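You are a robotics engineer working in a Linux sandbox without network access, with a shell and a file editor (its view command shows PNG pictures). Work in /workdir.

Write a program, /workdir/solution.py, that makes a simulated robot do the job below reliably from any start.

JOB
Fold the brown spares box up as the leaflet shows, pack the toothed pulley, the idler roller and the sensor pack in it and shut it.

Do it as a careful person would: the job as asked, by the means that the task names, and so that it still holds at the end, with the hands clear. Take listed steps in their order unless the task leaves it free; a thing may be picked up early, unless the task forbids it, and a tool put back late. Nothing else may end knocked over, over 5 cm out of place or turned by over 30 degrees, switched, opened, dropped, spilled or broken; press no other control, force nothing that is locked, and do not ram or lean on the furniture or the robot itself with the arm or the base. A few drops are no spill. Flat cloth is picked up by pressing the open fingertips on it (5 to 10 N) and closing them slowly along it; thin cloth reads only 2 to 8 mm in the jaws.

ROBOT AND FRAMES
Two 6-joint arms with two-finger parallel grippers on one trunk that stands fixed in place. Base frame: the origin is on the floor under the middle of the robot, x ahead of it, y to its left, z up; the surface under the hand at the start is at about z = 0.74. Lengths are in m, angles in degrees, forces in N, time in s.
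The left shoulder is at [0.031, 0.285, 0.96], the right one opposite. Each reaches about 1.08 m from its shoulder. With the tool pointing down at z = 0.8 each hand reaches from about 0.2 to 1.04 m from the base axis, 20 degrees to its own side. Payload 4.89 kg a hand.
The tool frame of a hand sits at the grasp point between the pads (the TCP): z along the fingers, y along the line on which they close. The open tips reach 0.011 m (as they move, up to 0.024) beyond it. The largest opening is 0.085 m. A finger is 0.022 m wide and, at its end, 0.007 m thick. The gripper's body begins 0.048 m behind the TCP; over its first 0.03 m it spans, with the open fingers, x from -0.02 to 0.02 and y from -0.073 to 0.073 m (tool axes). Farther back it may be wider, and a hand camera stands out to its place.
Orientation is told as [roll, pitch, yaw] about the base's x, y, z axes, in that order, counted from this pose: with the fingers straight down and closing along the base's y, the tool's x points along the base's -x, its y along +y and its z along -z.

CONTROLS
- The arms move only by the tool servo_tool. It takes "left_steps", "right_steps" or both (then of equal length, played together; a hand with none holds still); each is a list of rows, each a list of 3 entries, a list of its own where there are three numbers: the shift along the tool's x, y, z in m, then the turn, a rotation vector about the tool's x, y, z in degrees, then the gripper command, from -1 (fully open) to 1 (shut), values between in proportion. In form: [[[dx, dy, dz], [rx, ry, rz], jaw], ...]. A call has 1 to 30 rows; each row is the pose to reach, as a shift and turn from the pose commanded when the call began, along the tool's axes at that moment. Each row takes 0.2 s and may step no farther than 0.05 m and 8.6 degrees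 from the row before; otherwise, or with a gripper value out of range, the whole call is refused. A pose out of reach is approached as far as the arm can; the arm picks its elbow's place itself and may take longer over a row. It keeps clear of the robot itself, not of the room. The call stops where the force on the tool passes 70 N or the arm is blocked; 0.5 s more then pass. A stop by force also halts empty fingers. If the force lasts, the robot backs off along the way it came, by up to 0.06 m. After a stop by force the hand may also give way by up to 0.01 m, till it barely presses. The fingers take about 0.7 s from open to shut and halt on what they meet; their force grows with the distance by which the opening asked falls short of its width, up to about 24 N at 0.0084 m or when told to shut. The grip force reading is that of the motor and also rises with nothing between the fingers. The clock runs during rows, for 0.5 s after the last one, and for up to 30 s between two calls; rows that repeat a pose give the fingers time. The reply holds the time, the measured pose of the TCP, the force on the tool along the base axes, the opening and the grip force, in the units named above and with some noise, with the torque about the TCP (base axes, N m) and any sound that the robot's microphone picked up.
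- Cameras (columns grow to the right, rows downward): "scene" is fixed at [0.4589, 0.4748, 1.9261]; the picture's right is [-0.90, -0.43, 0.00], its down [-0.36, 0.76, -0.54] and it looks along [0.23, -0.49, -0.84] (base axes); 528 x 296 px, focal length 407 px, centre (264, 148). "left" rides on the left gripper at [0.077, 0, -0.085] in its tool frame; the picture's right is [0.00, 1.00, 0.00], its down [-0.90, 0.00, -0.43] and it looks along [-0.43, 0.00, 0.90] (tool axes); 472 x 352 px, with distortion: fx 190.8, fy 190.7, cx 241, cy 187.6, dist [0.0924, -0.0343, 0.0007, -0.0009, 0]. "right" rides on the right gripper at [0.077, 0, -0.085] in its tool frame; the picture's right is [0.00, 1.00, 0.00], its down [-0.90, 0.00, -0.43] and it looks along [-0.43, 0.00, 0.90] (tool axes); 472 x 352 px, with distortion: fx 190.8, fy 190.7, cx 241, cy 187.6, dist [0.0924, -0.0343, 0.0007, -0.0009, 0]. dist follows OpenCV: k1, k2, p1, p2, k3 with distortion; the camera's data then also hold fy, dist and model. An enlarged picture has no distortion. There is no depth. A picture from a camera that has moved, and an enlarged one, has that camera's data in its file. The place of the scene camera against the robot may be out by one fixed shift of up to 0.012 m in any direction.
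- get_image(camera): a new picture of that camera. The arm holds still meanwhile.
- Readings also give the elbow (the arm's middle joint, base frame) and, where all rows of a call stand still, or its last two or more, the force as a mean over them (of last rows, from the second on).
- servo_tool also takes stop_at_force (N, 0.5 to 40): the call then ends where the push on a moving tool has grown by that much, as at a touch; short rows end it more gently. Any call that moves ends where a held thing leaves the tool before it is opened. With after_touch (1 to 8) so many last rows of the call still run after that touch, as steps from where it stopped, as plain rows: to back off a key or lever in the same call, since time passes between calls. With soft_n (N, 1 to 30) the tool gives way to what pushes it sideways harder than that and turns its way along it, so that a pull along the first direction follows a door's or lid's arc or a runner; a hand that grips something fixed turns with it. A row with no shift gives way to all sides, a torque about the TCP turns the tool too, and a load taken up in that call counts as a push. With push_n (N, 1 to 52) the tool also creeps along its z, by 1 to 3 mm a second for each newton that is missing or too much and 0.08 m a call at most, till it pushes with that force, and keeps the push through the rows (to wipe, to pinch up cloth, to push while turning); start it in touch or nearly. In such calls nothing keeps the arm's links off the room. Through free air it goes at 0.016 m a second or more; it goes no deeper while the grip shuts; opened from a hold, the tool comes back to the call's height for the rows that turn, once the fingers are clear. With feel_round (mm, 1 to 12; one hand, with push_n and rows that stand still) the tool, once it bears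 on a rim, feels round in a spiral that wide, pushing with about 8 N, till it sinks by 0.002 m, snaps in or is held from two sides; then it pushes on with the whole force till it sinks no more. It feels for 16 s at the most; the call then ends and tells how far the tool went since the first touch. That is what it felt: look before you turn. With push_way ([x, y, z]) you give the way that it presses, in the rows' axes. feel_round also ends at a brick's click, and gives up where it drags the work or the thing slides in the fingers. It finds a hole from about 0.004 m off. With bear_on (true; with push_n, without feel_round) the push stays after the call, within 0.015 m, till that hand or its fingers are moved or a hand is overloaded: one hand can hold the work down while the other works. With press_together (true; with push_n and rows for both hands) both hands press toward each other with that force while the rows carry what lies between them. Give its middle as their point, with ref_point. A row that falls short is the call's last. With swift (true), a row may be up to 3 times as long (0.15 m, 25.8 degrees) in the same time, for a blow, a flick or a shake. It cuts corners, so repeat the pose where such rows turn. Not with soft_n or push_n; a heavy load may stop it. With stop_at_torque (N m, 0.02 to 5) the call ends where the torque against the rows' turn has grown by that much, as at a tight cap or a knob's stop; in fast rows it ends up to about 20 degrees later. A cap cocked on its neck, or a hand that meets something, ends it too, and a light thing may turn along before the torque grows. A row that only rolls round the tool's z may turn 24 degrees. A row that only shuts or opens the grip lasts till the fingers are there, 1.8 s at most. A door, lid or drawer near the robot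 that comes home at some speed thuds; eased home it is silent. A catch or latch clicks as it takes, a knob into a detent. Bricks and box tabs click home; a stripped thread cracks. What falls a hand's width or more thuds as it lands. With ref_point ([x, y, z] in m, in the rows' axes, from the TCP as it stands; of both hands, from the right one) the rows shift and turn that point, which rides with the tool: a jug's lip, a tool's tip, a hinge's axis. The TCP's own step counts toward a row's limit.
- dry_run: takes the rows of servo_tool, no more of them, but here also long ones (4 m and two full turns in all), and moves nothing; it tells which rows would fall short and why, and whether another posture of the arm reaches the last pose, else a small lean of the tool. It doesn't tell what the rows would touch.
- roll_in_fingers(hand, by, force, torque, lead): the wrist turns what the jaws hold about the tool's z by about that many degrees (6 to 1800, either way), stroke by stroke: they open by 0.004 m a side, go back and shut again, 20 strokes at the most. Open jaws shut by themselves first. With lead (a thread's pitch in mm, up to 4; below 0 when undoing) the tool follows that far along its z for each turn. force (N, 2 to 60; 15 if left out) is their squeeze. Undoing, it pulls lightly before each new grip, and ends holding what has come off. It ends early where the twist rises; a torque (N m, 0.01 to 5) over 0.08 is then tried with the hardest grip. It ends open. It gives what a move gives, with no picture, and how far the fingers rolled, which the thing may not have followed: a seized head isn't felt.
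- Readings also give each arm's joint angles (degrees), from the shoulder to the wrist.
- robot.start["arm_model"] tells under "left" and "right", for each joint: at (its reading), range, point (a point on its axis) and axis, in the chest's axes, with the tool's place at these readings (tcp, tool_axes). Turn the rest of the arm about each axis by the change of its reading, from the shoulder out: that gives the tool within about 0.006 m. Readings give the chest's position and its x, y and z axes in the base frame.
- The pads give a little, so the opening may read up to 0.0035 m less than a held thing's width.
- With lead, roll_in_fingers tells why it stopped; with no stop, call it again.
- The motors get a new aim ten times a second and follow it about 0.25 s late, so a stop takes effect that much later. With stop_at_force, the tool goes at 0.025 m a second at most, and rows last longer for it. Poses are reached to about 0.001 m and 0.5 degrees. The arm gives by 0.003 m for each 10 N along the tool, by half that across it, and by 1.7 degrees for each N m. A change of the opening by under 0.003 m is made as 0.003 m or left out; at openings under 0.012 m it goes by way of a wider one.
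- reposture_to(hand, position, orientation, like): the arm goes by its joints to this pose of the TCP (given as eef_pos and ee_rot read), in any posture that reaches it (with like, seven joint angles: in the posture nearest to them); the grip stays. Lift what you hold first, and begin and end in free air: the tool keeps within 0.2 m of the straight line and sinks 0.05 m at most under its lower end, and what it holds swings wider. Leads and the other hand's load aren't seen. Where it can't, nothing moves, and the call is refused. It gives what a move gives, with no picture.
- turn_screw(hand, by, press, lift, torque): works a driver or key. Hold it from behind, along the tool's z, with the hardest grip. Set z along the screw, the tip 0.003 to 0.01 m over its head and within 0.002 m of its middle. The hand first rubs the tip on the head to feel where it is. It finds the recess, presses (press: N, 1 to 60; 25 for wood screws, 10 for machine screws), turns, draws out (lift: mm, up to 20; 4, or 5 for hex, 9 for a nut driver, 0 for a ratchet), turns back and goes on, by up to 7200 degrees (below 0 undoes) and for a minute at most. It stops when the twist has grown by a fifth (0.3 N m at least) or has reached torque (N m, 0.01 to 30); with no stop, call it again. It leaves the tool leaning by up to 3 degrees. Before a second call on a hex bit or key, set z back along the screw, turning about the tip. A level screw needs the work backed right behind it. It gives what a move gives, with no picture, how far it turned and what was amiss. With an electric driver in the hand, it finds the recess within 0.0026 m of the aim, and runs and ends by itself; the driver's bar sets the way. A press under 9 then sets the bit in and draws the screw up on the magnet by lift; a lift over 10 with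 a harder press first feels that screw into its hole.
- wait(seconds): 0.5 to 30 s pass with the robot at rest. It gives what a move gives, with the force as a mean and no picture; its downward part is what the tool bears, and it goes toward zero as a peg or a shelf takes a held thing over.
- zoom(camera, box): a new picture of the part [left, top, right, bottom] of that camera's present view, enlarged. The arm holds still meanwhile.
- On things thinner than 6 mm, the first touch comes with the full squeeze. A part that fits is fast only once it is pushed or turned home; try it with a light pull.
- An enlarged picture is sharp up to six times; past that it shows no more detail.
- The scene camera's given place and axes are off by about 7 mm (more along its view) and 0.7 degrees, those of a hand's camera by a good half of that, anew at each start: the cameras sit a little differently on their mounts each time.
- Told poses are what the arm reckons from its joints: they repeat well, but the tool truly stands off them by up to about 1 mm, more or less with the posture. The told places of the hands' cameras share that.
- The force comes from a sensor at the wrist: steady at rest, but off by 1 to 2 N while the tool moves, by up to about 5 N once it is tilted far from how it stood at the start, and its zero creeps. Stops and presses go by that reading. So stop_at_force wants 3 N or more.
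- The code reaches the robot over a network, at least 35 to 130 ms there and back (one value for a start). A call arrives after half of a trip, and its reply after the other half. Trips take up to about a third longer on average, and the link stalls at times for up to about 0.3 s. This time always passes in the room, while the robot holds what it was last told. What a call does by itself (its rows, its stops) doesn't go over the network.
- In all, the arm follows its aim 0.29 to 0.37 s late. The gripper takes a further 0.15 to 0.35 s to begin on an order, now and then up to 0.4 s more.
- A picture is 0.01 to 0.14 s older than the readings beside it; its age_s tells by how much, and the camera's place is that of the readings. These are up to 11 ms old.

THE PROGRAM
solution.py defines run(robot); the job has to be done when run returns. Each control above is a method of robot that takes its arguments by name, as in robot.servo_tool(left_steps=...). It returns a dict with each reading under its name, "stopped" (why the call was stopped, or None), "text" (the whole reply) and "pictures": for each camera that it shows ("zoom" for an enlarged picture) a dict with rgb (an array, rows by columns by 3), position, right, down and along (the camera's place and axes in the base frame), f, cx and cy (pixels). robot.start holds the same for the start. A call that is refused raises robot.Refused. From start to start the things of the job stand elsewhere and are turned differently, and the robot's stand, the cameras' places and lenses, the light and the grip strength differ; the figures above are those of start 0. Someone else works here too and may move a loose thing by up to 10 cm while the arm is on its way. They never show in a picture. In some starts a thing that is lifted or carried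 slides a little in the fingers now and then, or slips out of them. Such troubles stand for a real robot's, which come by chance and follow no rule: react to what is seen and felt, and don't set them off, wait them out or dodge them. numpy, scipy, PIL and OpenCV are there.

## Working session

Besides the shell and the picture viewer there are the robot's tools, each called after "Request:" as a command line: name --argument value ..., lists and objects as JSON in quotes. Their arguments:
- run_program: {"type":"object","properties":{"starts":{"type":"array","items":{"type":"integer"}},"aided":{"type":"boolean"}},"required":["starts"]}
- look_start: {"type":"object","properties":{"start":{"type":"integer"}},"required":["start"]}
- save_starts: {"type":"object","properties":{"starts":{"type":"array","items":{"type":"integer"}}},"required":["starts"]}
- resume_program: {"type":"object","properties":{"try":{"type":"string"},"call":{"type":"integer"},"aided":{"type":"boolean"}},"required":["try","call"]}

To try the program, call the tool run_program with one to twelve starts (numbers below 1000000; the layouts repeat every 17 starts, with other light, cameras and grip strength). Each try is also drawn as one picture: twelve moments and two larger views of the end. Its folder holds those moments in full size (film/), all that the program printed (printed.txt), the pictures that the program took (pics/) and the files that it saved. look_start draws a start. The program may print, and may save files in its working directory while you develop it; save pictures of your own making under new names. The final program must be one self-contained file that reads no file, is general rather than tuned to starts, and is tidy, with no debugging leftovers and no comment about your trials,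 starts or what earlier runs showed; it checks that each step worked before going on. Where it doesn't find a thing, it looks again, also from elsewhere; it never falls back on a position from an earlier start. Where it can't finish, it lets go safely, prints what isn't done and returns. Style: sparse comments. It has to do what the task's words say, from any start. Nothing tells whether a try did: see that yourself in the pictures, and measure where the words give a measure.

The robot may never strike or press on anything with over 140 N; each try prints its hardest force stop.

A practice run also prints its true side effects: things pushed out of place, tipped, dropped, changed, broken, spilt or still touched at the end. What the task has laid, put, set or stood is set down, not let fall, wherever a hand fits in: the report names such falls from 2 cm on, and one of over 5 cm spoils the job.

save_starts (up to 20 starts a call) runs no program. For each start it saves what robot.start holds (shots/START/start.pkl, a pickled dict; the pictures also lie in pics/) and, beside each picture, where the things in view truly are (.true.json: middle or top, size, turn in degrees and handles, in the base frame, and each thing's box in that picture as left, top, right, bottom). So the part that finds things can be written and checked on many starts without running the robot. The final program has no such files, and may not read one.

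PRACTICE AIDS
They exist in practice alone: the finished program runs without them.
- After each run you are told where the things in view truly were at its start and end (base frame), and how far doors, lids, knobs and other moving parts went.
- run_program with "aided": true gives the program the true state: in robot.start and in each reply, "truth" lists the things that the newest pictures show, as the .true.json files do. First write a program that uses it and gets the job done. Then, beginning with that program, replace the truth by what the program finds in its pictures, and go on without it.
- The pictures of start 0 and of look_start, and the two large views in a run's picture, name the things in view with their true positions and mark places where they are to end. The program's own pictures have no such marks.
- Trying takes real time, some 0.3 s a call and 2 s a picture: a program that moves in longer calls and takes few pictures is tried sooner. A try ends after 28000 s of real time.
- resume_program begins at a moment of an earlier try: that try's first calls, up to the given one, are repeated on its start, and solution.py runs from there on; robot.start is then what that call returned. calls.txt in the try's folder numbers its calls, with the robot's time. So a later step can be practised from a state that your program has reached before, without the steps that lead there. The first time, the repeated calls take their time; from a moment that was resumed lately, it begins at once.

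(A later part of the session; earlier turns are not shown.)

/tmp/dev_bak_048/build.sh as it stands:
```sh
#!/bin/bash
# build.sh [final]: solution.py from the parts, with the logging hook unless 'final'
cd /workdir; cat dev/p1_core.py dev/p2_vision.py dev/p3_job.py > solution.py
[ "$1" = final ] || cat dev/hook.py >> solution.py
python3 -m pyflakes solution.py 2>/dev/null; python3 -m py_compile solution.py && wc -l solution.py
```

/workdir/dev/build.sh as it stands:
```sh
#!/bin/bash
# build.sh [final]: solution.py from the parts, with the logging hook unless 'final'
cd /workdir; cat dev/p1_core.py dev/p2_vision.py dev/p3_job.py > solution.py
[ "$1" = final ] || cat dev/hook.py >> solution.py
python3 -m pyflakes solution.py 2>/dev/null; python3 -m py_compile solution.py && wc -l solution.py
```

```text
truly, at the start (base frame, m): brown spares box middle [0.742, -0.192, 0.741], turned 161.0 degrees; toothed pulley middle [0.813, 0.149, 0.75], turned 76.0 degrees; brown spares box inside top [0.741, -0.194, 0.743], turned 161.0 degrees; idler roller middle [0.636, 0.096, 0.75], turned -26.0 degrees; sensor pack middle [0.882, 0.056, 0.75], turned -110.0 degrees; brown spares box right back ear middle [0.594, -0.26, 0.741], turned to 0.0 degrees (shut 90.0, open 0.0); brown spares box right lid wing middle [0.567, -0.369, 0.741], turned to 0.0 degrees (shut 90.0, open 0.0); brown spares box right side middle [0.63, -0.153, 0.741], turned to 0.0 degrees (shut 90.0, open 0.0); brown spares box back wall middle [0.705, -0.299, 0.741], turned to -0.0 degrees (shut 90.0, open 0.0); brown spares box lid middle [0.67, -0.401, 0.741], turned to 0.0 degrees (shut 90.0, open 0.0); brown spares box right front ear middle [0.667, -0.047, 0.741], turned to -0.0 degrees (shut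 90.0, open 0.0); brown spares box lid flap middle [0.636, -0.499, 0.741], turned to 0.0 degrees (shut 90.0, open 0.0); brown spares box left back ear middle [0.817, -0.337, 0.741], turned to 0.0 degrees (shut 90.0, open 0.0); brown spares box inner wall middle [0.798, -0.029, 0.741], turned to -0.0 degrees (shut 90.0, open 0.0); brown spares box left lid wing middle [0.77, -0.439, 0.741], turned to 0.0 degrees (shut 90.0, open 0.0); brown spares box front wall middle [0.779, -0.085, 0.741], turned to -0.0 degrees (shut 90.0, open 0.0)
truly, at the end (base frame, m): brown spares box middle [0.655, -0.144, 0.741], turned -179.0 degrees; toothed pulley middle [0.613, -0.133, 0.753], turned 76.0 degrees; brown spares box inside top [0.655, -0.145, 0.743], turned -179.0 degrees; idler roller middle [0.7, -0.133, 0.753], turned -27.0 degrees; sensor pack middle [0.657, -0.185, 0.753], turned -179.0 degrees; brown spares box back wall middle [0.656, -0.231, 0.768], turned to 87.7 degrees (shut 90.0, open 0.0); brown spares box right back ear middle [0.594, -0.228, 0.768], turned to 89.5 degrees (shut 90.0, open 0.0); brown spares box wall top middle [0.655, -0.06, 0.794], turned to 93.6 degrees (shut 90.0, open 0.0); brown spares box left back ear middle [0.719, -0.227, 0.768], turned to 89.5 degrees (shut 90.0, open 0.0); brown spares box front wall middle [0.655, -0.057, 0.768], turned to 89.5 degrees (shut 90.0, open 0.0)
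truly, parts that move: brown spares box right back ear turns from 90 (shut) to 0 (open) degrees: 0 at the start, -53.8 to 155.9 on the way, 89.5 at the end; brown spares box right lid wing turns from 90 (shut) to 0 (open) degrees: 0 at the start, 0 to 164.8 on the way, 96.7 at the end; brown spares box right side turns from 90 (shut) to 0 (open) degrees: 0 at the start, 0 to 153.4 on the way, 90.2 at the end; brown spares box back wall turns from 90 (shut) to 0 (open) degrees: -0 at the start, -0.2 to 90.5 on the way, 87.7 at the end; brown spares box lid turns from 90 (shut) to 0 (open) degrees: 0 at the start, -0.4 to 92.7 on the way, 92.7 at the end; brown spares box right front ear turns from 90 (shut) to 0 (open) degrees: -0 at the start, -53.8 to 155.6 on the way, 89.6 at the end; brown spares box lid flap turns from 90 (shut) to 0 (open) degrees: 0 at the start, -0.1 to 111 on the way, 87 at the end; brown spares box left back ear turns from 90 (shut) to 0 (open) degrees: 0 at the start, -27.9 to 155.3 on the way, 89.5 at the end

start 20408: the program ran to its end; ended at 1104 s after 619 calls; force stops 0; side effects: none; picture: runs/064_start20408/film.png
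truly, at the start (base frame, m): brown spares box middle [0.766, -0.095, 0.741], turned 172.0 degrees; toothed pulley middle [0.721, 0.228, 0.75], turned -111.0 degrees; brown spares box inside top [0.766, -0.097, 0.743], turned 172.0 degrees; idler roller middle [1.003, 0.289, 0.75], turned 66.0 degrees; sensor pack middle [0.89, 0.188, 0.75], turned 37.0 degrees; brown spares box right back ear middle [0.634, -0.191, 0.741], turned to 0.0 degrees (shut 90.0, open 0.0); brown spares box right lid wing middle [0.629, -0.303, 0.741], turned to 0.0 degrees (shut 90.0, open 0.0); brown spares box right side middle [0.649, -0.079, 0.741], turned to 0.0 degrees (shut 90.0, open 0.0); brown spares box back wall middle [0.751, -0.207, 0.741], turned to -0.0 degrees (shut 90.0, open 0.0); brown spares box lid middle [0.736, -0.314, 0.741], turned to 0.0 degrees (shut 90.0, open 0.0); brown spares box right front ear middle [0.665, 0.032, 0.741], turned to -0.0 degrees (shut 90.0, open 0.0); brown spares box lid flap middle [0.722, -0.417, 0.741], turned to 0.0 degrees (shut 90.0, open 0.0)
truly, at the end (base frame, m): brown spares box middle [0.703, -0.094, 0.741], turned 179.0 degrees; toothed pulley middle [0.661, -0.085, 0.753], turned -111.0 degrees; brown spares box inside top [0.703, -0.096, 0.743], turned 179.0 degrees; idler roller middle [0.747, -0.084, 0.753], turned 66.0 degrees; sensor pack middle [0.702, -0.136, 0.753], turned -1.0 degrees; brown spares box wall top middle [0.704, -0.011, 0.794], turned to 93.7 degrees (shut 90.0, open 0.0); brown spares box front wall middle [0.704, -0.007, 0.768], turned to 89.5 degrees (shut 90.0, open 0.0); brown spares box back wall middle [0.702, -0.182, 0.768], turned to 87.6 degrees (shut 90.0, open 0.0)
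truly, parts that move: brown spares box right back ear turns from 90 (shut) to 0 (open) degrees: 0 at the start, -39.9 to 156 on the way, 89.5 at the end; brown spares box right lid wing turns from 90 (shut) to 0 (open) degrees: 0 at the start, 0 to 161.2 on the way, 94.8 at the end; brown spares box right side turns from 90 (shut) to 0 (open) degrees: 0 at the start, -0.1 to 149.7 on the way, 89.6 at the end; brown spares box back wall turns from 90 (shut) to 0 (open) degrees: -0 at the start, -0.2 to 90.5 on the way, 87.6 at the end; brown spares box lid turns from 90 (shut) to 0 (open) degrees: 0 at the start, -1 to 91.7 on the way, 91.7 at the end; brown spares box right front ear turns from 90 (shut) to 0 (open) degrees: -0 at the start, -40 to 157 on the way, 89.6 at the end; brown spares box lid flap turns from 90 (shut) to 0 (open) degrees: 0 at the start, -0.1 to 111.1 on the way, 87.9 at the end; brown spares box left lid wing turns from 90 (shut) to 0 (open) degrees: 0 at the start, 0 to 161.7 on the way, 95.1 at the end

start 34001: the program ran to its end; ended at 1135 s after 655 calls; force stops 0; side effects: none; picture: runs/064_start34001/film.png
truly, at the start (base frame, m): brown spares box middle [0.782, -0.113, 0.741], turned -160.0 degrees; toothed pulley middle [0.779, 0.28, 0.75], turned -109.0 degrees; brown spares box inside top [0.783, -0.115, 0.743], turned -160.0 degrees; idler roller middle [0.74, 0.136, 0.75], turned -16.0 degrees; sensor pack middle [0.861, 0.224, 0.75], turned -174.0 degrees; brown spares box right back ear middle [0.71, -0.26, 0.741], turned to 0.0 degrees (shut 90.0, open 0.0); brown spares box right lid wing middle [0.759, -0.361, 0.741], turned to 0.0 degrees (shut 90.0, open 0.0); brown spares box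 right side middle [0.671, -0.154, 0.741], turned to 0.0 degrees (shut 90.0, open 0.0); brown spares box back wall middle [0.821, -0.22, 0.741], turned to -0.0 degrees (shut 90.0, open 0.0); brown spares box lid middle [0.859, -0.321, 0.741], turned to 0.0 degrees (shut 90.0, open 0.0); brown spares box right front ear middle [0.632, -0.049, 0.741], turned to -0.0 degrees (shut 90.0, open 0.0); brown spares box lid flap middle [0.894, -0.418, 0.741], turned to 0.0 degrees (shut 90.0, open 0.0); brown spares box inner wall middle [0.722, 0.048, 0.741], turned to -0.0 degrees (shut 90.0, open 0.0); brown spares box front wall middle [0.743, -0.007, 0.741], turned to -0.0 degrees (shut 90.0, open 0.0); brown spares box left back ear middle [0.932, -0.178, 0.741], turned to 0.0 degrees (shut 90.0, open 0.0); brown spares box left lid wing middle [0.961, -0.287, 0.741], turned to 0.0 degrees (shut 90.0, open 0.0)
truly, at the end (base frame, m): brown spares box middle [0.705, -0.088, 0.741], turned -179.0 degrees; toothed pulley middle [0.664, -0.08, 0.753], turned -111.0 degrees; brown spares box inside top [0.705, -0.09, 0.743], turned -179.0 degrees; idler roller middle [0.751, -0.079, 0.753], turned -14.0 degrees; sensor pack middle [0.708, -0.131, 0.753], turned -179.0 degrees; brown spares box wall top middle [0.704, -0.005, 0.794], turned to 93.4 degrees (shut 90.0, open 0.0); brown spares box front wall middle [0.704, -0.002, 0.768], turned to 89.5 degrees (shut 90.0, open 0.0); brown spares box inner wall middle [0.704, -0.009, 0.768], turned to 85.8 degrees (shut 90.0, open 0.0)
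truly, parts that move: brown spares box right back ear turns from 90 (shut) to 0 (open) degrees: 0 at the start, -47.6 to 153.8 on the way, 89.5 at the end; brown spares box right lid wing turns from 90 (shut) to 0 (open) degrees: 0 at the start, 0 to 163.5 on the way, 96.2 at the end; brown spares box right side turns from 90 (shut) to 0 (open) degrees: 0 at the start, 0 to 151.7 on the way, 89.6 at the end; brown spares box back wall turns from 90 (shut) to 0 (open) degrees: -0 at the start, -0.2 to 90.5 on the way, 87.6 at the end; brown spares box lid turns from 90 (shut) to 0 (open) degrees: 0 at the start, -1 to 92.5 on the way, 92.5 at the end; brown spares box right front ear turns from 90 (shut) to 0 (open) degrees: -0 at the start, -47.7 to 156.7 on the way, 89.6 at the end; brown spares box lid flap turns from 90 (shut) to 0 (open) degrees: 0 at the start, 0 to 110 on the way, 87.2 at the end; brown spares box inner wall turns from 90 (shut) to 0 (open) degrees: -0 at the start, -0 to 109.7 on the way, 85.8 at the end

start 51003: the program ran to its end; ended at 1057 s after 592 calls; force stops 0; side effects: none; picture: runs/064_start51003/film.png
truly, at the start (base frame, m): brown spares box middle [0.65, -0.151, 0.741], turned -169.0 degrees; toothed pulley middle [0.625, 0.118, 0.75], turned -167.0 degrees; brown spares box inside top [0.65, -0.153, 0.743], turned -169.0 degrees; idler roller middle [0.855, 0.053, 0.75], turned 4.0 degrees; sensor pack middle [0.659, 0.209, 0.75], turned -80.0 degrees; brown spares box right side middle [0.534, -0.173, 0.741], turned to 0.0 degrees (shut 90.0, open 0.0); brown spares box right back ear middle [0.555, -0.284, 0.741], turned to 0.0 degrees (shut 90.0, open 0.0); brown spares box inner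 wall middle [0.617, 0.018, 0.741], turned to -0.0 degrees (shut 90.0, open 0.0); brown spares box right front ear middle [0.513, -0.062, 0.741], turned to -0.0 degrees (shut 90.0, open 0.0); brown spares box wall top middle [0.623, -0.01, 0.741], turned to -0.0 degrees (shut 90.0, open 0.0); brown spares box back wall middle [0.671, -0.262, 0.741], turned to -0.0 degrees (shut 90.0, open 0.0); brown spares box right lid wing middle [0.586, -0.392, 0.741], turned to 0.0 degrees (shut 90.0, open 0.0); brown spares box front wall middle [0.629, -0.04, 0.741], turned to -0.0 degrees (shut 90.0, open 0.0); brown spares box left front ear middle [0.745, -0.019, 0.741], turned to -0.0 degrees (shut 90.0, open 0.0); brown spares box lid middle [0.691, -0.368, 0.741], turned to 0.0 degrees (shut 90.0, open 0.0); brown spares box left side middle [0.766, -0.129, 0.741], turned to 0.0 degrees (shut 90.0, open 0.0)
truly, at the end (base frame, m): brown spares box middle [0.556, -0.144, 0.741], turned -180.0 degrees; toothed pulley middle [0.513, -0.135, 0.753], turned -166.0 degrees; brown spares box inside top [0.556, -0.145, 0.743], turned -180.0 degrees; idler roller middle [0.602, -0.133, 0.753], turned 5.0 degrees; sensor pack middle [0.557, -0.187, 0.753], turned 0.0 degrees; brown spares box back wall middle [0.557, -0.231, 0.768], turned to 87.5 degrees (shut 90.0, open 0.0); brown spares box right back ear middle [0.495, -0.228, 0.768], turned to 89.5 degrees (shut 90.0, open 0.0); brown spares box wall top middle [0.556, -0.06, 0.794], turned to 93.5 degrees (shut 90.0, open 0.0); brown spares box left back ear middle [0.619, -0.227, 0.768], turned to 89.5 degrees (shut 90.0, open 0.0); brown spares box front wall middle [0.556, -0.057, 0.768], turned to 89.5 degrees (shut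 90.0, open 0.0)
truly, parts that move: brown spares box right side turns from 90 (shut) to 0 (open) degrees: 0 at the start, 0 to 151.8 on the way, 89.7 at the end; brown spares box right back ear turns from 90 (shut) to 0 (open) degrees: 0 at the start, -48.2 to 154.2 on the way, 89.5 at the end; brown spares box inner wall turns from 90 (shut) to 0 (open) degrees: -0 at the start, -0 to 110.1 on the way, 85.7 at the end; brown spares box right front ear turns from 90 (shut) to 0 (open) degrees: -0 at the start, -48.2 to 158.2 on the way, 89.6 at the end; brown spares box wall top turns from 90 (shut) to 0 (open) degrees: -0 at the start, -0.2 to 97 on the way, 93.5 at the end; brown spares box back wall turns from 90 (shut) to 0 (open) degrees: -0 at the start, -0.2 to 90.5 on the way, 87.5 at the end; brown spares box right lid wing turns from 90 (shut) to 0 (open) degrees: 0 at the start, 0 to 162.2 on the way, 95.1 at the end; brown spares box front wall turns from 90 (shut) to 0 (open) degrees: -0 at the start, -0.1 to 90.5 on the way, 89.5 at the end

start 68005: the program ran to its end; ended at 1089 s after 620 calls; force stops 0; side effects: none; picture: runs/064_start68005/film.png
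truly, at the start (base frame, m): brown spares box middle [0.552, -0.082, 0.741], turned 169.0 degrees; toothed pulley middle [0.521, 0.227, 0.75], turned -103.0 degrees; brown spares box inside top [0.552, -0.084, 0.743], turned 169.0 degrees; idler roller middle [0.607, 0.191, 0.75], turned 157.0 degrees; sensor pack middle [0.714, 0.12, 0.75], turned 50.0 degrees; brown spares box back wall middle [0.53, -0.193, 0.741], turned to -0.0 degrees (shut 90.0, open 0.0); brown spares box right back ear middle [0.414, -0.17, 0.741], turned to 0.0 degrees (shut 90.0, open 0.0); brown spares box left back ear middle [0.646, -0.216, 0.741], turned to 0.0 degrees (shut 90.0, open 0.0); brown spares box lid middle [0.509, -0.299, 0.741], turned to 0.0 degrees (shut 90.0, open 0.0); brown spares box right side middle [0.436, -0.059, 0.741], turned to 0.0 degrees (shut 90.0, open 0.0); brown spares box left side middle [0.668, -0.105, 0.741], turned to 0.0 degrees (shut 90.0, open 0.0); brown spares box right lid wing middle [0.403, -0.282, 0.741], turned to 0.0 degrees (shut 90.0, open 0.0); brown spares box left lid wing middle [0.614, -0.324, 0.741], turned to 0.0 degrees (shut 90.0, open 0.0); brown spares box front wall middle [0.574, 0.029, 0.741], turned to -0.0 degrees (shut 90.0, open 0.0); brown spares box lid flap middle [0.489, -0.401, 0.741], turned to 0.0 degrees (shut 90.0, open 0.0); brown spares box right front ear middle [0.458, 0.051, 0.741], turned to -0.0 degrees (shut 90.0, open 0.0)
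truly, at the end (base frame, m): brown spares box middle [0.504, -0.14, 0.741], turned 179.0 degrees; toothed pulley middle [0.461, -0.13, 0.753], turned -103.0 degrees; brown spares box inside top [0.504, -0.142, 0.743], turned 179.0 degrees; idler roller middle [0.548, -0.131, 0.753], turned 158.0 degrees; sensor pack middle [0.501, -0.182, 0.753], turned -1.0 degrees; brown spares box back wall middle [0.503, -0.228, 0.768], turned to 87.5 degrees (shut 90.0, open 0.0); brown spares box right back ear middle [0.44, -0.223, 0.768], turned to 89.5 degrees (shut 90.0, open 0.0); brown spares box wall top middle [0.505, -0.056, 0.794], turned to 93.7 degrees (shut 90.0, open 0.0); brown spares box left back ear middle [0.565, -0.224, 0.768], turned to 89.5 degrees (shut 90.0, open 0.0); brown spares box front wall middle [0.505, -0.053, 0.768], turned to 89.5 degrees (shut 90.0, open 0.0); brown spares box lid flap middle [0.505, -0.065, 0.776], turned to 88.3 degrees (shut 90.0, open 0.0); brown spares box inner wall middle [0.505, -0.06, 0.768], turned to 85.6 degrees (shut 90.0, open 0.0)
truly, parts that move: brown spares box back wall turns from 90 (shut) to 0 (open) degrees: -0 at the start, -0.2 to 90.5 on the way, 87.5 at the end; brown spares box right back ear turns from 90 (shut) to 0 (open) degrees: 0 at the start, -40.7 to 157.4 on the way, 89.5 at the end; brown spares box left back ear turns from 90 (shut) to 0 (open) degrees: 0 at the start, -43.1 to 153.7 on the way, 89.5 at the end; brown spares box lid turns from 90 (shut) to 0 (open) degrees: 0 at the start, -0.4 to 91.2 on the way, 91.2 at the end; brown spares box right side turns from 90 (shut) to 0 (open) degrees: 0 at the start, 0 to 149.9 on the way, 89.6 at the end; brown spares box left side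 turns from 90 (shut) to 0 (open) degrees: 0 at the start, 0 to 150.6 on the way, 89.6 at the end; brown spares box right lid wing turns from 90 (shut) to 0 (open) degrees: 0 at the start, 0 to 161 on the way, 94.5 at the end; brown spares box left lid wing turns from 90 (shut) to 0 (open) degrees: 0 at the start, 0 to 163.1 on the way, 95.7 at the end

start 85007: the program ran to its end; ended at 1136 s after 637 calls; force stops 0; side effects: none; picture: runs/064_start85007/film.png
truly, at the start (base frame, m): brown spares box middle [0.655, -0.147, 0.741], turned 164.0 degrees; toothed pulley middle [0.481, 0.172, 0.75], turned 66.0 degrees; brown spares box inside top [0.654, -0.149, 0.743], turned 164.0 degrees; idler roller middle [0.545, 0.094, 0.75], turned -34.0 degrees; sensor pack middle [0.583, 0.212, 0.75], turned 153.0 degrees; brown spares box back wall middle [0.623, -0.256, 0.741], turned to -0.0 degrees (shut 90.0, open 0.0); brown spares box right back ear middle [0.51, -0.222, 0.741], turned to 0.0 degrees (shut 90.0, open 0.0); brown spares box right side middle [0.541, -0.114, 0.741], turned to 0.0 degrees (shut 90.0, open 0.0); brown spares box lid middle [0.593, -0.36, 0.741], turned to 0.0 degrees (shut 90.0, open 0.0); brown spares box right lid wing middle [0.488, -0.333, 0.741], turned to 0.0 degrees (shut 90.0, open 0.0); brown spares box left back ear middle [0.736, -0.288, 0.741], turned to 0.0 degrees (shut 90.0, open 0.0); brown spares box left side middle [0.768, -0.18, 0.741], turned to 0.0 degrees (shut 90.0, open 0.0); brown spares box left lid wing middle [0.695, -0.393, 0.741], turned to 0.0 degrees (shut 90.0, open 0.0); brown spares box inner wall middle [0.703, 0.018, 0.741], turned to -0.0 degrees (shut 90.0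, open 0.0); brown spares box front wall middle [0.686, -0.038, 0.741], turned to -0.0 degrees (shut 90.0, open 0.0); brown spares box right front ear middle [0.573, -0.006, 0.741], turned to -0.0 degrees (shut 90.0, open 0.0)
truly, at the end (base frame, m): brown spares box middle [0.506, -0.141, 0.741], turned -180.0 degrees; toothed pulley middle [0.463, -0.131, 0.753], turned 66.0 degrees; brown spares box inside top [0.506, -0.143, 0.743], turned -180.0 degrees; idler roller middle [0.552, -0.131, 0.753], turned -36.0 degrees; sensor pack middle [0.507, -0.184, 0.753], turned -180.0 degrees; brown spares box back wall middle [0.507, -0.229, 0.768], turned to 87.6 degrees (shut 90.0, open 0.0); brown spares box right back ear middle [0.444, -0.225, 0.768], turned to 89.5 degrees (shut 90.0, open 0.0); brown spares box wall top middle [0.506, -0.058, 0.794], turned to 93.5 degrees (shut 90.0, open 0.0); brown spares box left back ear middle [0.569, -0.224, 0.768], turned to 89.5 degrees (shut 90.0, open 0.0); brown spares box front wall middle [0.506, -0.054, 0.768], turned to 89.5 degrees (shut 90.0, open 0.0)
truly, parts that move: brown spares box back wall turns from 90 (shut) to 0 (open) degrees: -0 at the start, -0.2 to 90.5 on the way, 87.6 at the end; brown spares box right back ear turns from 90 (shut) to 0 (open) degrees: 0 at the start, -50.7 to 155 on the way, 89.5 at the end; brown spares box right side turns from 90 (shut) to 0 (open) degrees: 0 at the start, 0 to 152.5 on the way, 89.7 at the end; brown spares box lid turns from 90 (shut) to 0 (open) degrees: 0 at the start, -1.2 to 92 on the way, 92 at the end; brown spares box right lid wing turns from 90 (shut) to 0 (open) degrees: 0 at the start, 0 to 163.7 on the way, 96.4 at the end; brown spares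 box left back ear turns from 90 (shut) to 0 (open) degrees: 0 at the start, -30.4 to 154 on the way, 89.5 at the end; brown spares box left side turns from 90 (shut) to 0 (open) degrees: 0 at the start, 0 to 147.5 on the way, 89.6 at the end; brown spares box left lid wing turns from 90 (shut) to 0 (open) degrees: 0 at the start, 0 to 162.3 on the way, 95.6 at the end

start 102009: the program ran to its end; ended at 1180 s after 670 calls; force stops 0; side effects: none; picture: runs/064_start102009/film.png
truly, at the start (base frame, m): brown spares box middle [0.77, -0.209, 0.742], turned 154.0 degrees; toothed pulley middle [0.692, 0.091, 0.75], turned -140.0 degrees; brown spares box inside top [0.769, -0.21, 0.743], turned 154.0 degrees; idler roller middle [0.723, 0.255, 0.75], turned -139.0 degrees; sensor pack middle [0.806, 0.236, 0.75], turned -31.0 degrees; brown spares box lid middle [0.673, -0.408, 0.741], turned to 0.0 degrees (shut 90.0, open 0.0); brown spares box back wall middle [0.72, -0.311, 0.741], turned to 0.0 degrees (shut 90.0, open 0.0); brown spares box left lid wing middle [0.769, -0.458, 0.742], turned to 0.0 degrees (shut 90.0, open 0.0); brown spares box left back ear middle [0.827, -0.362, 0.741], turned to 0.0 degrees (shut 90.0, open 0.0); brown spares box right lid wing middle [0.575, -0.364, 0.741], turned to 0.0 degrees (shut 90.0, open 0.0); brown spares box lid flap middle [0.628, -0.501, 0.741], turned to -0.0 degrees (shut 90.0, open 0.0); brown spares box right back ear middle [0.615, -0.259, 0.741], turned to 0.0 degrees (shut 90.0, open 0.0); brown spares box left side middle [0.876, -0.261, 0.742], turned to 0.0 degrees (shut 90.0, open 0.0); brown spares box right side middle [0.664, -0.157, 0.742], turned to -0.0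 degrees (shut 90.0, open 0.0); brown spares box front wall middle [0.82, -0.107, 0.742], turned to -0.0 degrees (shut 90.0, open 0.0); brown spares box left front ear middle [0.925, -0.159, 0.742], turned to 0.0 degrees (shut 90.0, open 0.0)
truly, at the end (base frame, m): brown spares box middle [0.65, -0.142, 0.741], turned 179.0 degrees; toothed pulley middle [0.609, -0.132, 0.753], turned -140.0 degrees; brown spares box inside top [0.65, -0.144, 0.743], turned 179.0 degrees; idler roller middle [0.696, -0.132, 0.753], turned -138.0 degrees; sensor pack middle [0.648, -0.183, 0.753], turned -1.0 degrees; brown spares box back wall middle [0.649, -0.23, 0.768], turned to 87.6 degrees (shut 90.0, open 0.0); brown spares box right back ear middle [0.587, -0.225, 0.768], turned to 89.5 degrees (shut 90.0, open 0.0); brown spares box wall top middle [0.651, -0.059, 0.794], turned to 93.6 degrees (shut 90.0, open 0.0); brown spares box left back ear middle [0.712, -0.227, 0.768], turned to 89.5 degrees (shut 90.0, open 0.0); brown spares box front wall middle [0.651, -0.056, 0.768], turned to 89.5 degrees (shut 90.0, open 0.0); brown spares box lid flap middle [0.651, -0.067, 0.775], turned to 88.0 degrees (shut 90.0, open 0.0)
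truly, parts that move: brown spares box lid turns from 90 (shut) to 0 (open) degrees: 0 at the start, -0.4 to 91.6 on the way, 91.6 at the end; brown spares box back wall turns from 90 (shut) to 0 (open) degrees: 0 at the start, -0.2 to 90.5 on the way, 87.6 at the end; brown spares box left lid wing turns from 90 (shut) to 0 (open) degrees: 0 at the start, 0 to 161.8 on the way, 95 at the end; brown spares box left back ear turns from 90 (shut) to 0 (open) degrees: 0 at the start, -27.9 to 153.9 on the way, 89.5 at the end; brown spares box right lid wing turns from 90 (shut) to 0 (open) degrees: 0 at the start, 0 to 163.6 on the way, 96.1 at the end; brown spares box lid flap turns from 90 (shut) to 0 (open) degrees: -0 at the start, -0.1 to 111.8 on the way, 88 at the end; brown spares box right back ear turns from 90 (shut) to 0 (open) degrees: 0 at the start, -52.7 to 155.1 on the way, 89.5 at the end; brown spares box left side turns from 90 (shut) to 0 (open) degrees: 0 at the start, 0 to 146.8 on the way, 89.6 at the end

start 119011: the program ran to its end; ended at 1187 s after 674 calls; force stops 0; side effects: none; picture: runs/064_start119011/film.png
truly, at the start (base frame, m): brown spares box middle [0.687, -0.152, 0.741], turned 172.0 degrees; toothed pulley middle [0.709, 0.114, 0.75], turned 118.0 degrees; brown spares box inside top [0.687, -0.154, 0.743], turned 172.0 degrees; idler roller middle [0.616, 0.167, 0.75], turned 99.0 degrees; sensor pack middle [0.84, 0.108, 0.75], turned -174.0 degrees; brown spares box lid middle [0.657, -0.371, 0.741], turned to 0.0 degrees (shut 90.0, open 0.0); brown spares box left lid wing middle [0.763, -0.39, 0.741], turned to 0.0 degrees (shut 90.0, open 0.0); brown spares box lid flap middle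 [0.642, -0.474, 0.741], turned to 0.0 degrees (shut 90.0, open 0.0); brown spares box back wall middle [0.672, -0.264, 0.741], turned to -0.0 degrees (shut 90.0, open 0.0); brown spares box right lid wing middle [0.55, -0.36, 0.741], turned to 0.0 degrees (shut 90.0, open 0.0); brown spares box left back ear middle [0.789, -0.28, 0.741], turned to 0.0 degrees (shut 90.0, open 0.0); brown spares box right back ear middle [0.555, -0.247, 0.741], turned to 0.0 degrees (shut 90.0, open 0.0); brown spares box left side middle [0.804, -0.169, 0.741], turned to 0.0 degrees (shut 90.0, open 0.0); brown spares box inner wall middle [0.711, 0.019, 0.741], turned to -0.0 degrees (shut 90.0, open 0.0); brown spares box right side middle [0.57, -0.136, 0.741], turned to 0.0 degrees (shut 90.0, open 0.0); brown spares box right front ear middle [0.586, -0.024, 0.741], turned to -0.0 degrees (shut 90.0, open 0.0)
truly, at the end (base frame, m): brown spares box middle [0.602, -0.143, 0.741], turned -180.0 degrees; toothed pulley middle [0.56, -0.132, 0.753], turned 118.0 degrees; brown spares box inside top [0.602, -0.144, 0.743], turned -180.0 degrees; idler roller middle [0.647, -0.133, 0.753], turned 99.0 degrees; sensor pack middle [0.603, -0.186, 0.753], turned -180.0 degrees; brown spares box back wall middle [0.602, -0.23, 0.768], turned to 87.6 degrees (shut 90.0, open 0.0); brown spares box right back ear middle [0.54, -0.226, 0.768], turned to 89.5 degrees (shut 90.0, open 0.0); brown spares box wall top middle [0.602, -0.059, 0.794], turned to 93.5 degrees (shut 90.0, open 0.0); brown spares box left back ear middle [0.664, -0.226, 0.768], turned to 89.5 degrees (shut 90.0, open 0.0); brown spares box front wall middle [0.602, -0.056, 0.768], turned to 89.5 degrees (shut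 90.0, open 0.0); brown spares box lid flap middle [0.602, -0.067, 0.775], turned to 88.1 degrees (shut 90.0, open 0.0)
truly, parts that move: brown spares box lid turns from 90 (shut) to 0 (open) degrees: 0 at the start, -0.4 to 91.5 on the way, 91.5 at the end; brown spares box left lid wing turns from 90 (shut) to 0 (open) degrees: 0 at the start, 0 to 163.2 on the way, 95.9 at the end; brown spares box lid flap turns from 90 (shut) to 0 (open) degrees: 0 at the start, -0.1 to 111.7 on the way, 88.1 at the end; brown spares box back wall turns from 90 (shut) to 0 (open) degrees: -0 at the start, -0.2 to 90.5 on the way, 87.6 at the end; brown spares box right lid wing turns from 90 (shut) to 0 (open) degrees: 0 at the start, 0 to 162.5 on the way, 95.6 at the end; brown spares box left back ear turns from 90 (shut) to 0 (open) degrees: 0 at the start, -31.1 to 153.7 on the way, 89.5 at the end; brown spares box right back ear turns from 90 (shut) to 0 (open) degrees: 0 at the start, -48.1 to 158.1 on the way, 89.5 at the end; brown spares box left side turns from 90 (shut) to 0 (open) degrees: 0 at the start, 0 to 147.7 on the way, 89.6 at the end

start 136013: the program ran to its end; ended at 1183 s after 677 calls; force stops 0; side effects: none; picture: runs/064_start136013/film.png
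truly, at the start (base frame, m): brown spares box middle [0.825, -0.2, 0.741], turned 139.0 degrees; toothed pulley middle [0.872, 0.079, 0.75], turned 154.0 degrees; brown spares box inside top [0.824, -0.202, 0.743], turned 139.0 degrees; idler roller middle [0.759, 0.173, 0.75], turned 23.0 degrees; sensor pack middle [0.71, -0.012, 0.75], turned -33.0 degrees; brown spares box right lid wing middle [0.596, -0.3, 0.741], turned to 0.0 degrees (shut 90.0, open 0.0); brown spares box right back ear middle [0.662, -0.208, 0.741], turned to 0.0 degrees (shut 90.0, open 0.0); brown spares box lid middle [0.68, -0.367, 0.741], turned to 0.0 degrees (shut 90.0, open 0.0); brown spares box lid flap middle [0.612, -0.446, 0.741], turned to 0.0 degrees (shut 90.0, open 0.0); brown spares box back wall middle [0.75, -0.286, 0.741], turned to -0.0 degrees (shut 90.0, open 0.0); brown spares box right side middle [0.735, -0.123, 0.741], turned to 0.0 degrees (shut 90.0, open 0.0); brown spares box left lid wing middle [0.759, -0.441, 0.741], turned to 0.0 degrees (shut 90.0, open 0.0); brown spares box left back ear middle [0.84, -0.363, 0.741], turned to 0.0 degrees (shut 90.0, open 0.0)
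truly, at the end (base frame, m): brown spares box middle [0.704, -0.087, 0.741], turned 179.0 degrees; toothed pulley middle [0.66, -0.076, 0.753], turned 154.0 degrees; brown spares box inside top [0.704, -0.089, 0.743], turned 179.0 degrees; idler roller middle [0.749, -0.078, 0.753], turned 21.0 degrees; sensor pack middle [0.703, -0.131, 0.753], turned -1.0 degrees; brown spares box wall top middle [0.706, -0.003, 0.794], turned to 93.8 degrees (shut 90.0, open 0.0); brown spares box front wall middle [0.706, 0.0, 0.768], turned to 89.5 degrees (shut 90.0, open 0.0); brown spares box inner wall middle [0.706, -0.007, 0.768], turned to 85.4 degrees (shut 90.0, open 0.0); brown spares box lid middle [0.704, -0.094, 0.796], turned to 91.2 degrees (shut 90.0, open 0.0)
truly, parts that move: brown spares box right lid wing turns from 90 (shut) to 0 (open) degrees: 0 at the start, 0 to 162.1 on the way, 95 at the end; brown spares box right back ear turns from 90 (shut) to 0 (open) degrees: 0 at the start, -46.4 to 154.7 on the way, 89.5 at the end; brown spares box lid turns from 90 (shut) to 0 (open) degrees: 0 at the start, -1.1 to 91.2 on the way, 91.2 at the end; brown spares box lid flap turns from 90 (shut) to 0 (open) degrees: 0 at the start, 0 to 109.1 on the way, 88.3 at the end; brown spares box back wall turns from 90 (shut) to 0 (open) degrees: -0 at the start, -0.2 to 90.5 on the way, 87.5 at the end; brown spares box right side turns from 90 (shut) to 0 (open) degrees: 0 at the start, 0 to 151.4 on the way, 89.7 at the end; brown spares box left lid wing turns from 90 (shut) to 0 (open) degrees: 0 at the start, 0 to 160.8 on the way, 94.3 at the end; brown spares box left back ear turns from 90 (shut) to 0 (open) degrees: 0 at the start, -27.9 to 154.2 on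 the way, 89.5 at the end
```

```bash
cd /workdir && for d in runs/064_*; do echo "$(basename $d): printed $(wc -c < $d/printed.txt) bytes: $(head -c 200 $d/printed.txt)"; done; ls runs/064_start20402; head -5 runs/064_start20402/calls.txt | cut -c1-300; echo; grep -n -i -E 'stop|force' runs/064_start20402/calls.txt | cut -c1-260 | head -40
```

```text
064_start102009: printed 0 bytes: 
064_start119011: printed 0 bytes: 
064_start136013: printed 0 bytes: 
064_start20400: printed 0 bytes: 
064_start20402: printed 0 bytes: 
064_start20404: printed 0 bytes: 
064_start20406: printed 0 bytes: 
064_start20408: printed 0 bytes: 
064_start34001: printed 0 bytes: 
064_start51003: printed 0 bytes: 
064_start68005: printed 0 bytes: 
064_start85007: printed 0 bytes: 
calls.txt
film
film.png
pics
printed.txt
solution.py
1 1.4 s servo_tool
2 2.7 s servo_tool
3 4.6 s servo_tool
4 5.7 s wait
5 5.7 s get_image
```

View /workdir/runs/064_start20402/film.png

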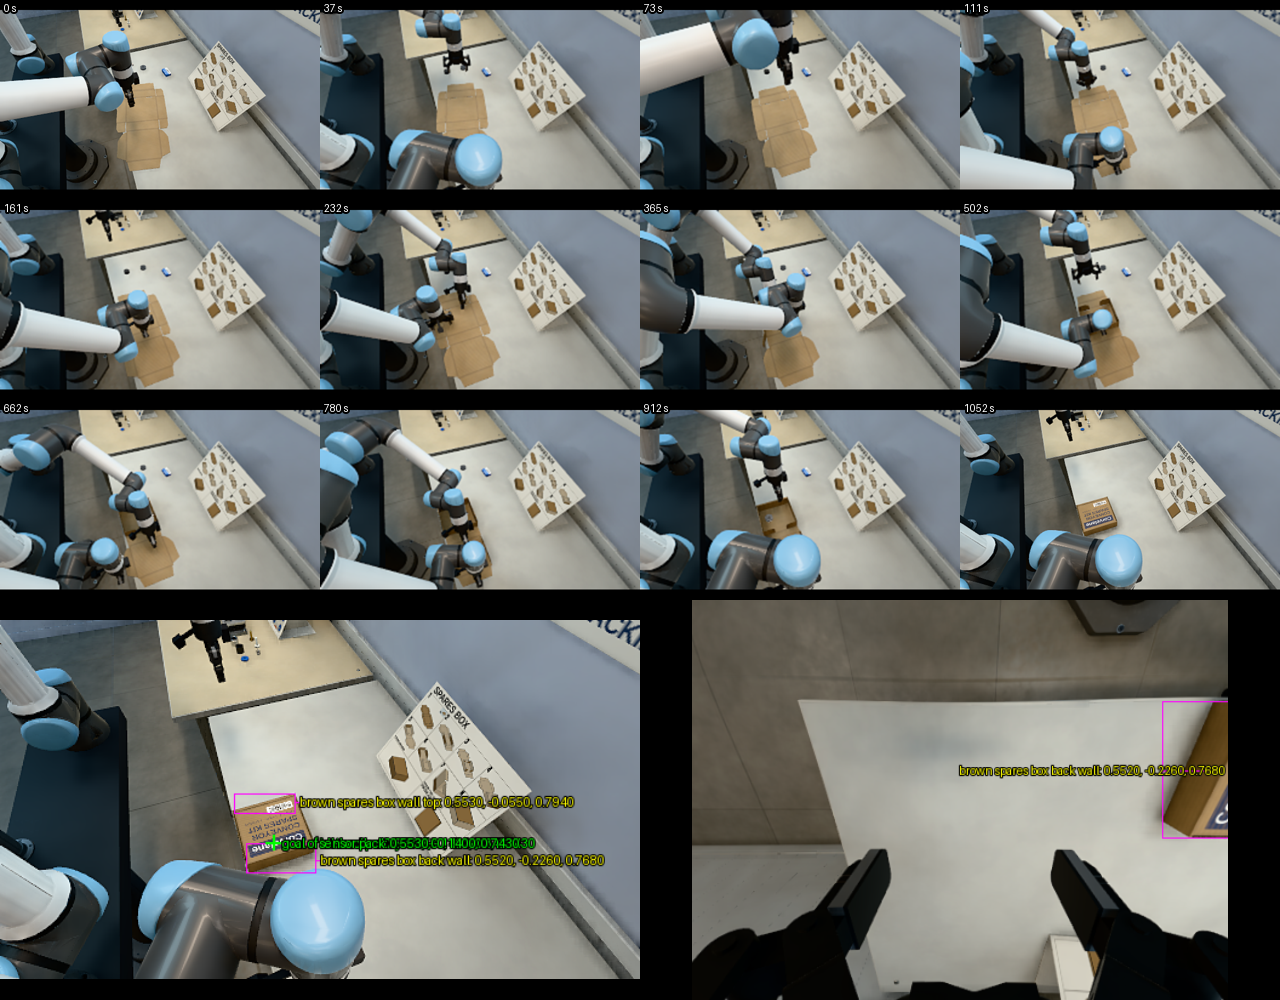

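```bash
cd /workdir && cp solution.py /tmp/solution_final_064.py && cat dev/hook.py && dev/build.sh
```

```text
# ---- development hook ----
import sys, pickle
np.set_printoptions(precision=1, suppress=True, linewidth=250)
_LOG = open('log.txt', 'w'); _T = {}; _FRESH = set(); _N = [0]; _JOB = []; _DUMP = []
_NAME = {'right side':'near side','left side':'far side','right front ear':'near front ear','left front ear':'far front ear','right back ear':'near back ear','left back ear':'far back ear','right lid wing':'near wing','left lid wing':'far wing','lid flap':'flap'}
_ABBR = {'near side':'NS','far side':'FS','near front ear':'NF','far front ear':'FF','near back ear':'NB','far back ear':'FB','front wall':'FW','wall top':'WT','inner wall':'IW','back wall':'BW','lid':'LID','near wing':'NW','far wing':'FWg','flap':'FL'}
_LAST = {}
def _log(*a): print(*a, file=_LOG, flush=True)
def _true_box():
    t = _T.get('brown spares box')
    return t and Frame(t['centre'][0] * 1000, t['centre'][1] * 1000, 740, wrap(t['yaw'] + 180))
def _true_folds(): return {_NAME.get(n[17:], n[17:]): u['now'] for n, u in _T.items() if 'now' in u}
def _where():
    f = sys._getframe(2); out = []
    while f:
        if isinstance(f.f_locals.get('self'), Bench) and f.f_code.co_name not in ('attempt', '<listcomp>'): out.append(f'{f.f_code.co_name}:{f.f_lineno}')
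        f = f.f_back
    return '<'.join(out[:2])
_call = Arms.call
def _logged(self, control, **kw):
    r = _call(self, control, **kw); _N[0] += 1
    for t in r.get('truth') or []: _T[t['name']] = t
    if control == 'get_image' or not _JOB: return r
    j = _JOB[0]; s = f"#{_N[0]} {r['time_s']:.0f}s {_where()} "
    for h in HANDS:
        if h + '_steps' in kw or (control == 'wait' and np.linalg.norm(self.force(h)) > 3):
            b = j.box.get(h, j.table); s += f"{h[0].upper()}{b.local(self.tip(h))} F{self.force(h) @ b.axes} g{self.gap(h):.0f} "
    if control == 'wait' and 'F[' not in s and not r.get('heard'): return r
    for n, a in _true_folds().items():
        if abs(a - _LAST.get(n, 0)) >= 1.5: _LAST[n] = a; s += f'{_ABBR[n]}={a:.0f} '
    if _true_box() and j.box:
        e = j.box[LEFT].local(_true_box().origin)[:2]
        if np.linalg.norm(e - _LAST.get('e', 0)) > 0.9: s += f'box{e} '; _LAST['e'] = e
    extra = [l for l in r['text'].split('\n') if l and not l.startswith(('time_s', 'left_', 'right_', 'chest', 'truth', 'left joints', 'right joints'))]
    _log(s, ('STOP ' + r['stopped'][:60]) if r['stopped'] else '', ' | '.join(l[:150] for l in extra if l[:20] != (r['stopped'] or '')[:20]))
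    return r
Arms.call = _logged
def _wrap(name, show):
    f = globals()[name]
    def g(*a, **k):
        r = f(*a, **k); _log(f'  {name}', show(r, *a, **k))
        pack = lambda x: ('view', x.picture, x.mount) if isinstance(x, View) else ('frame', *x.origin, x.yaw) if isinstance(x, Frame) else [pack(y) for y in x] if isinstance(x, list) else dict(x) if isinstance(x, dict) else None if callable(x) else x
        _DUMP.append((_N[0], name, [pack(x) for x in a], k, dict(_T)))
        return r
    globals()[name] = g
def _err(F):
    G = _true_box()
    return np.r_[G.local(F.origin)[:2], wrap(F.yaw - G.yaw)] if G else ''
_wrap('fit_box', lambda r, v, fr, folds, loose=None, **k: 'NONE' if not r else f"{r[0].origin} {r[0].yaw:.1f} err{_err(r[0])} " + ' '.join(f'{_ABBR[n]}={r[1][n]:.0f}/{_true_folds().get(n, np.nan):.0f}' for n in loose or {}) + (f' mount{r[2]}' if k.get('calibrate') else ''))
_wrap('search_box', lambda r, *a: 'NONE' if not r else f'{r.origin} {r.yaw:.0f} err{_err(r)}')
_wrap('fold_by_outline', lambda r, v, fr, folds, n, a: f'{n} {r} true {_true_folds().get(n)}')
_wrap('fold_by_edges', lambda r, v, fr, folds, n, a: f'{n} {r} true {_true_folds().get(n)}')
_wrap('find_item', lambda r, v, n, ar, span, al: f'{n} span {span} ' + ('NONE' if not r else f"{r.origin[:2]} {r.yaw:.0f}") + (f" true {_T[n]['centre']} {_T[n]['yaw']} tilt {_T[n]['tilt']}" if n in _T else ''))
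_attempt = Bench.attempt
def _attempt_logged(self, what, action, *a, **k):
    if not _JOB: _JOB.append(self)
    def act(*a):
        _log(f'== {what}')
        try: r = action(*a)
        except Exception as e: _log(f'== {what} -> EXC {e!r}'); raise
        _log(f'== {what} -> {bool(r)} #{_N[0]} ' + ' '.join(f'{_ABBR[n]}={x:.0f}' for n, x in _true_folds().items() if abs(x) > 2))
        if r: pickle.dump({'what': what, 'aim': {h: tuple(p) for h, p in self.arms.aim.items()}, **{k: v for k, v in vars(self).items() if k in ('mount', 'bias', 'folds', 'edge', 'left_end')}, 'holding': self.holding and tuple(self.holding), **{k: {n: (*f.origin, f.yaw) for n, f in getattr(self, k).items()} for k in ('box', 'items')}}, open(f'state_{_N[0]}.pkl', 'wb'))
        return r
    return _attempt(self, what, act, *a, **k)
Bench.attempt = _attempt_logged
_run = run
def run(robot):
    for t in robot.start.get('truth') or []: _T[t['name']] = t
    try: _run(robot)
    finally: pickle.dump(_DUMP, open('dump.pkl', 'wb'))
1534 solution.py
```

Request:
run_program --starts '[20402]'

```text
start 20402: the program ran to its end; ended at 1122 s after 650 calls; force stops 1, the hardest at 70 N; side effects: none; picture: runs/065_start20402/film.png
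truly, at the start (base frame, m): brown spares box middle [0.596, -0.085, 0.741], turned 166.0 degrees; toothed pulley middle [0.705, 0.247, 0.75], turned 14.0 degrees; brown spares box inside top [0.595, -0.087, 0.743], turned 166.0 degrees; idler roller middle [0.585, 0.245, 0.75], turned 175.0 degrees; sensor pack middle [0.844, 0.145, 0.75], turned 96.0 degrees; brown spares box back wall middle [0.568, -0.195, 0.741], turned to -0.0 degrees (shut 90.0, open 0.0); brown spares box right back ear middle [0.454, -0.166, 0.741], turned to 0.0 degrees (shut 90.0, open 0.0); brown spares box right side middle [0.481, -0.056, 0.741], turned to -0.0 degrees (shut 90.0, open 0.0); brown spares box lid middle [0.542, -0.3, 0.741], turned to 0.0 degrees (shut 90.0, open 0.0); brown spares box right lid wing middle [0.437, -0.277, 0.741], turned to 0.0 degrees (shut 90.0, open 0.0); brown spares box left back ear middle [0.683, -0.223, 0.741], turned to 0.0 degrees (shut 90.0, open 0.0); brown spares box left side middle [0.711, -0.114, 0.741], turned to 0.0 degrees (shut 90.0, open 0.0); brown spares box left lid wing middle [0.646, -0.329, 0.741], turned to 0.0 degrees (shut 90.0, open 0.0); brown spares box front wall middle [0.623, 0.025, 0.741], turned to -0.0 degrees (shut 90.0, open 0.0); brown spares box right front ear middle [0.508, 0.053, 0.741], turned to -0.0 degrees (shut 90.0, open 0.0); brown spares box lid flap middle [0.517, -0.4, 0.741], turned to 0.0 degrees (shut 90.0, open 0.0)
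truly, at the end (base frame, m): brown spares box middle [0.551, -0.143, 0.741], turned -179.0 degrees; toothed pulley middle [0.509, -0.134, 0.753], turned 15.0 degrees; brown spares box inside top [0.551, -0.144, 0.743], turned -179.0 degrees; idler roller middle [0.597, -0.132, 0.753], turned 175.0 degrees; sensor pack middle [0.556, -0.186, 0.753], turned -179.0 degrees; brown spares box back wall middle [0.552, -0.231, 0.768], turned to 87.6 degrees (shut 90.0, open 0.0); brown spares box right back ear middle [0.49, -0.227, 0.768], turned to 89.5 degrees (shut 90.0, open 0.0); brown spares box wall top middle [0.55, -0.059, 0.794], turned to 93.8 degrees (shut 90.0, open 0.0); brown spares box left back ear middle [0.614, -0.226, 0.768], turned to 89.5 degrees (shut 90.0, open 0.0); brown spares box front wall middle [0.55, -0.056, 0.768], turned to 89.5 degrees (shut 90.0, open 0.0); brown spares box inner wall middle [0.55, -0.063, 0.768], turned to 85.4 degrees (shut 90.0, open 0.0)
truly, parts that move: brown spares box back wall turns from 90 (shut) to 0 (open) degrees: -0 at the start, -0.2 to 90.5 on the way, 87.6 at the end; brown spares box right back ear turns from 90 (shut) to 0 (open) degrees: 0 at the start, -46.3 to 155.2 on the way, 89.5 at the end; brown spares box right side turns from 90 (shut) to 0 (open) degrees: -0 at the start, -0 to 151.3 on the way, 89.7 at the end; brown spares box lid turns from 90 (shut) to 0 (open) degrees: 0 at the start, -1 to 91.6 on the way, 91.6 at the end; brown spares box right lid wing turns from 90 (shut) to 0 (open) degrees: 0 at the start, 0 to 161.9 on the way, 95 at the end; brown spares box left back ear turns from 90 (shut) to 0 (open) degrees: 0 at the start, -32.5 to 153.8 on the way, 89.5 at the end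; brown spares box left side turns from 90 (shut) to 0 (open) degrees: 0 at the start, 0 to 148 on the way, 89.7 at the end; brown spares box left lid wing turns from 90 (shut) to 0 (open) degrees: 0 at the start, 0 to 162.5 on the way, 95.4 at the end
```

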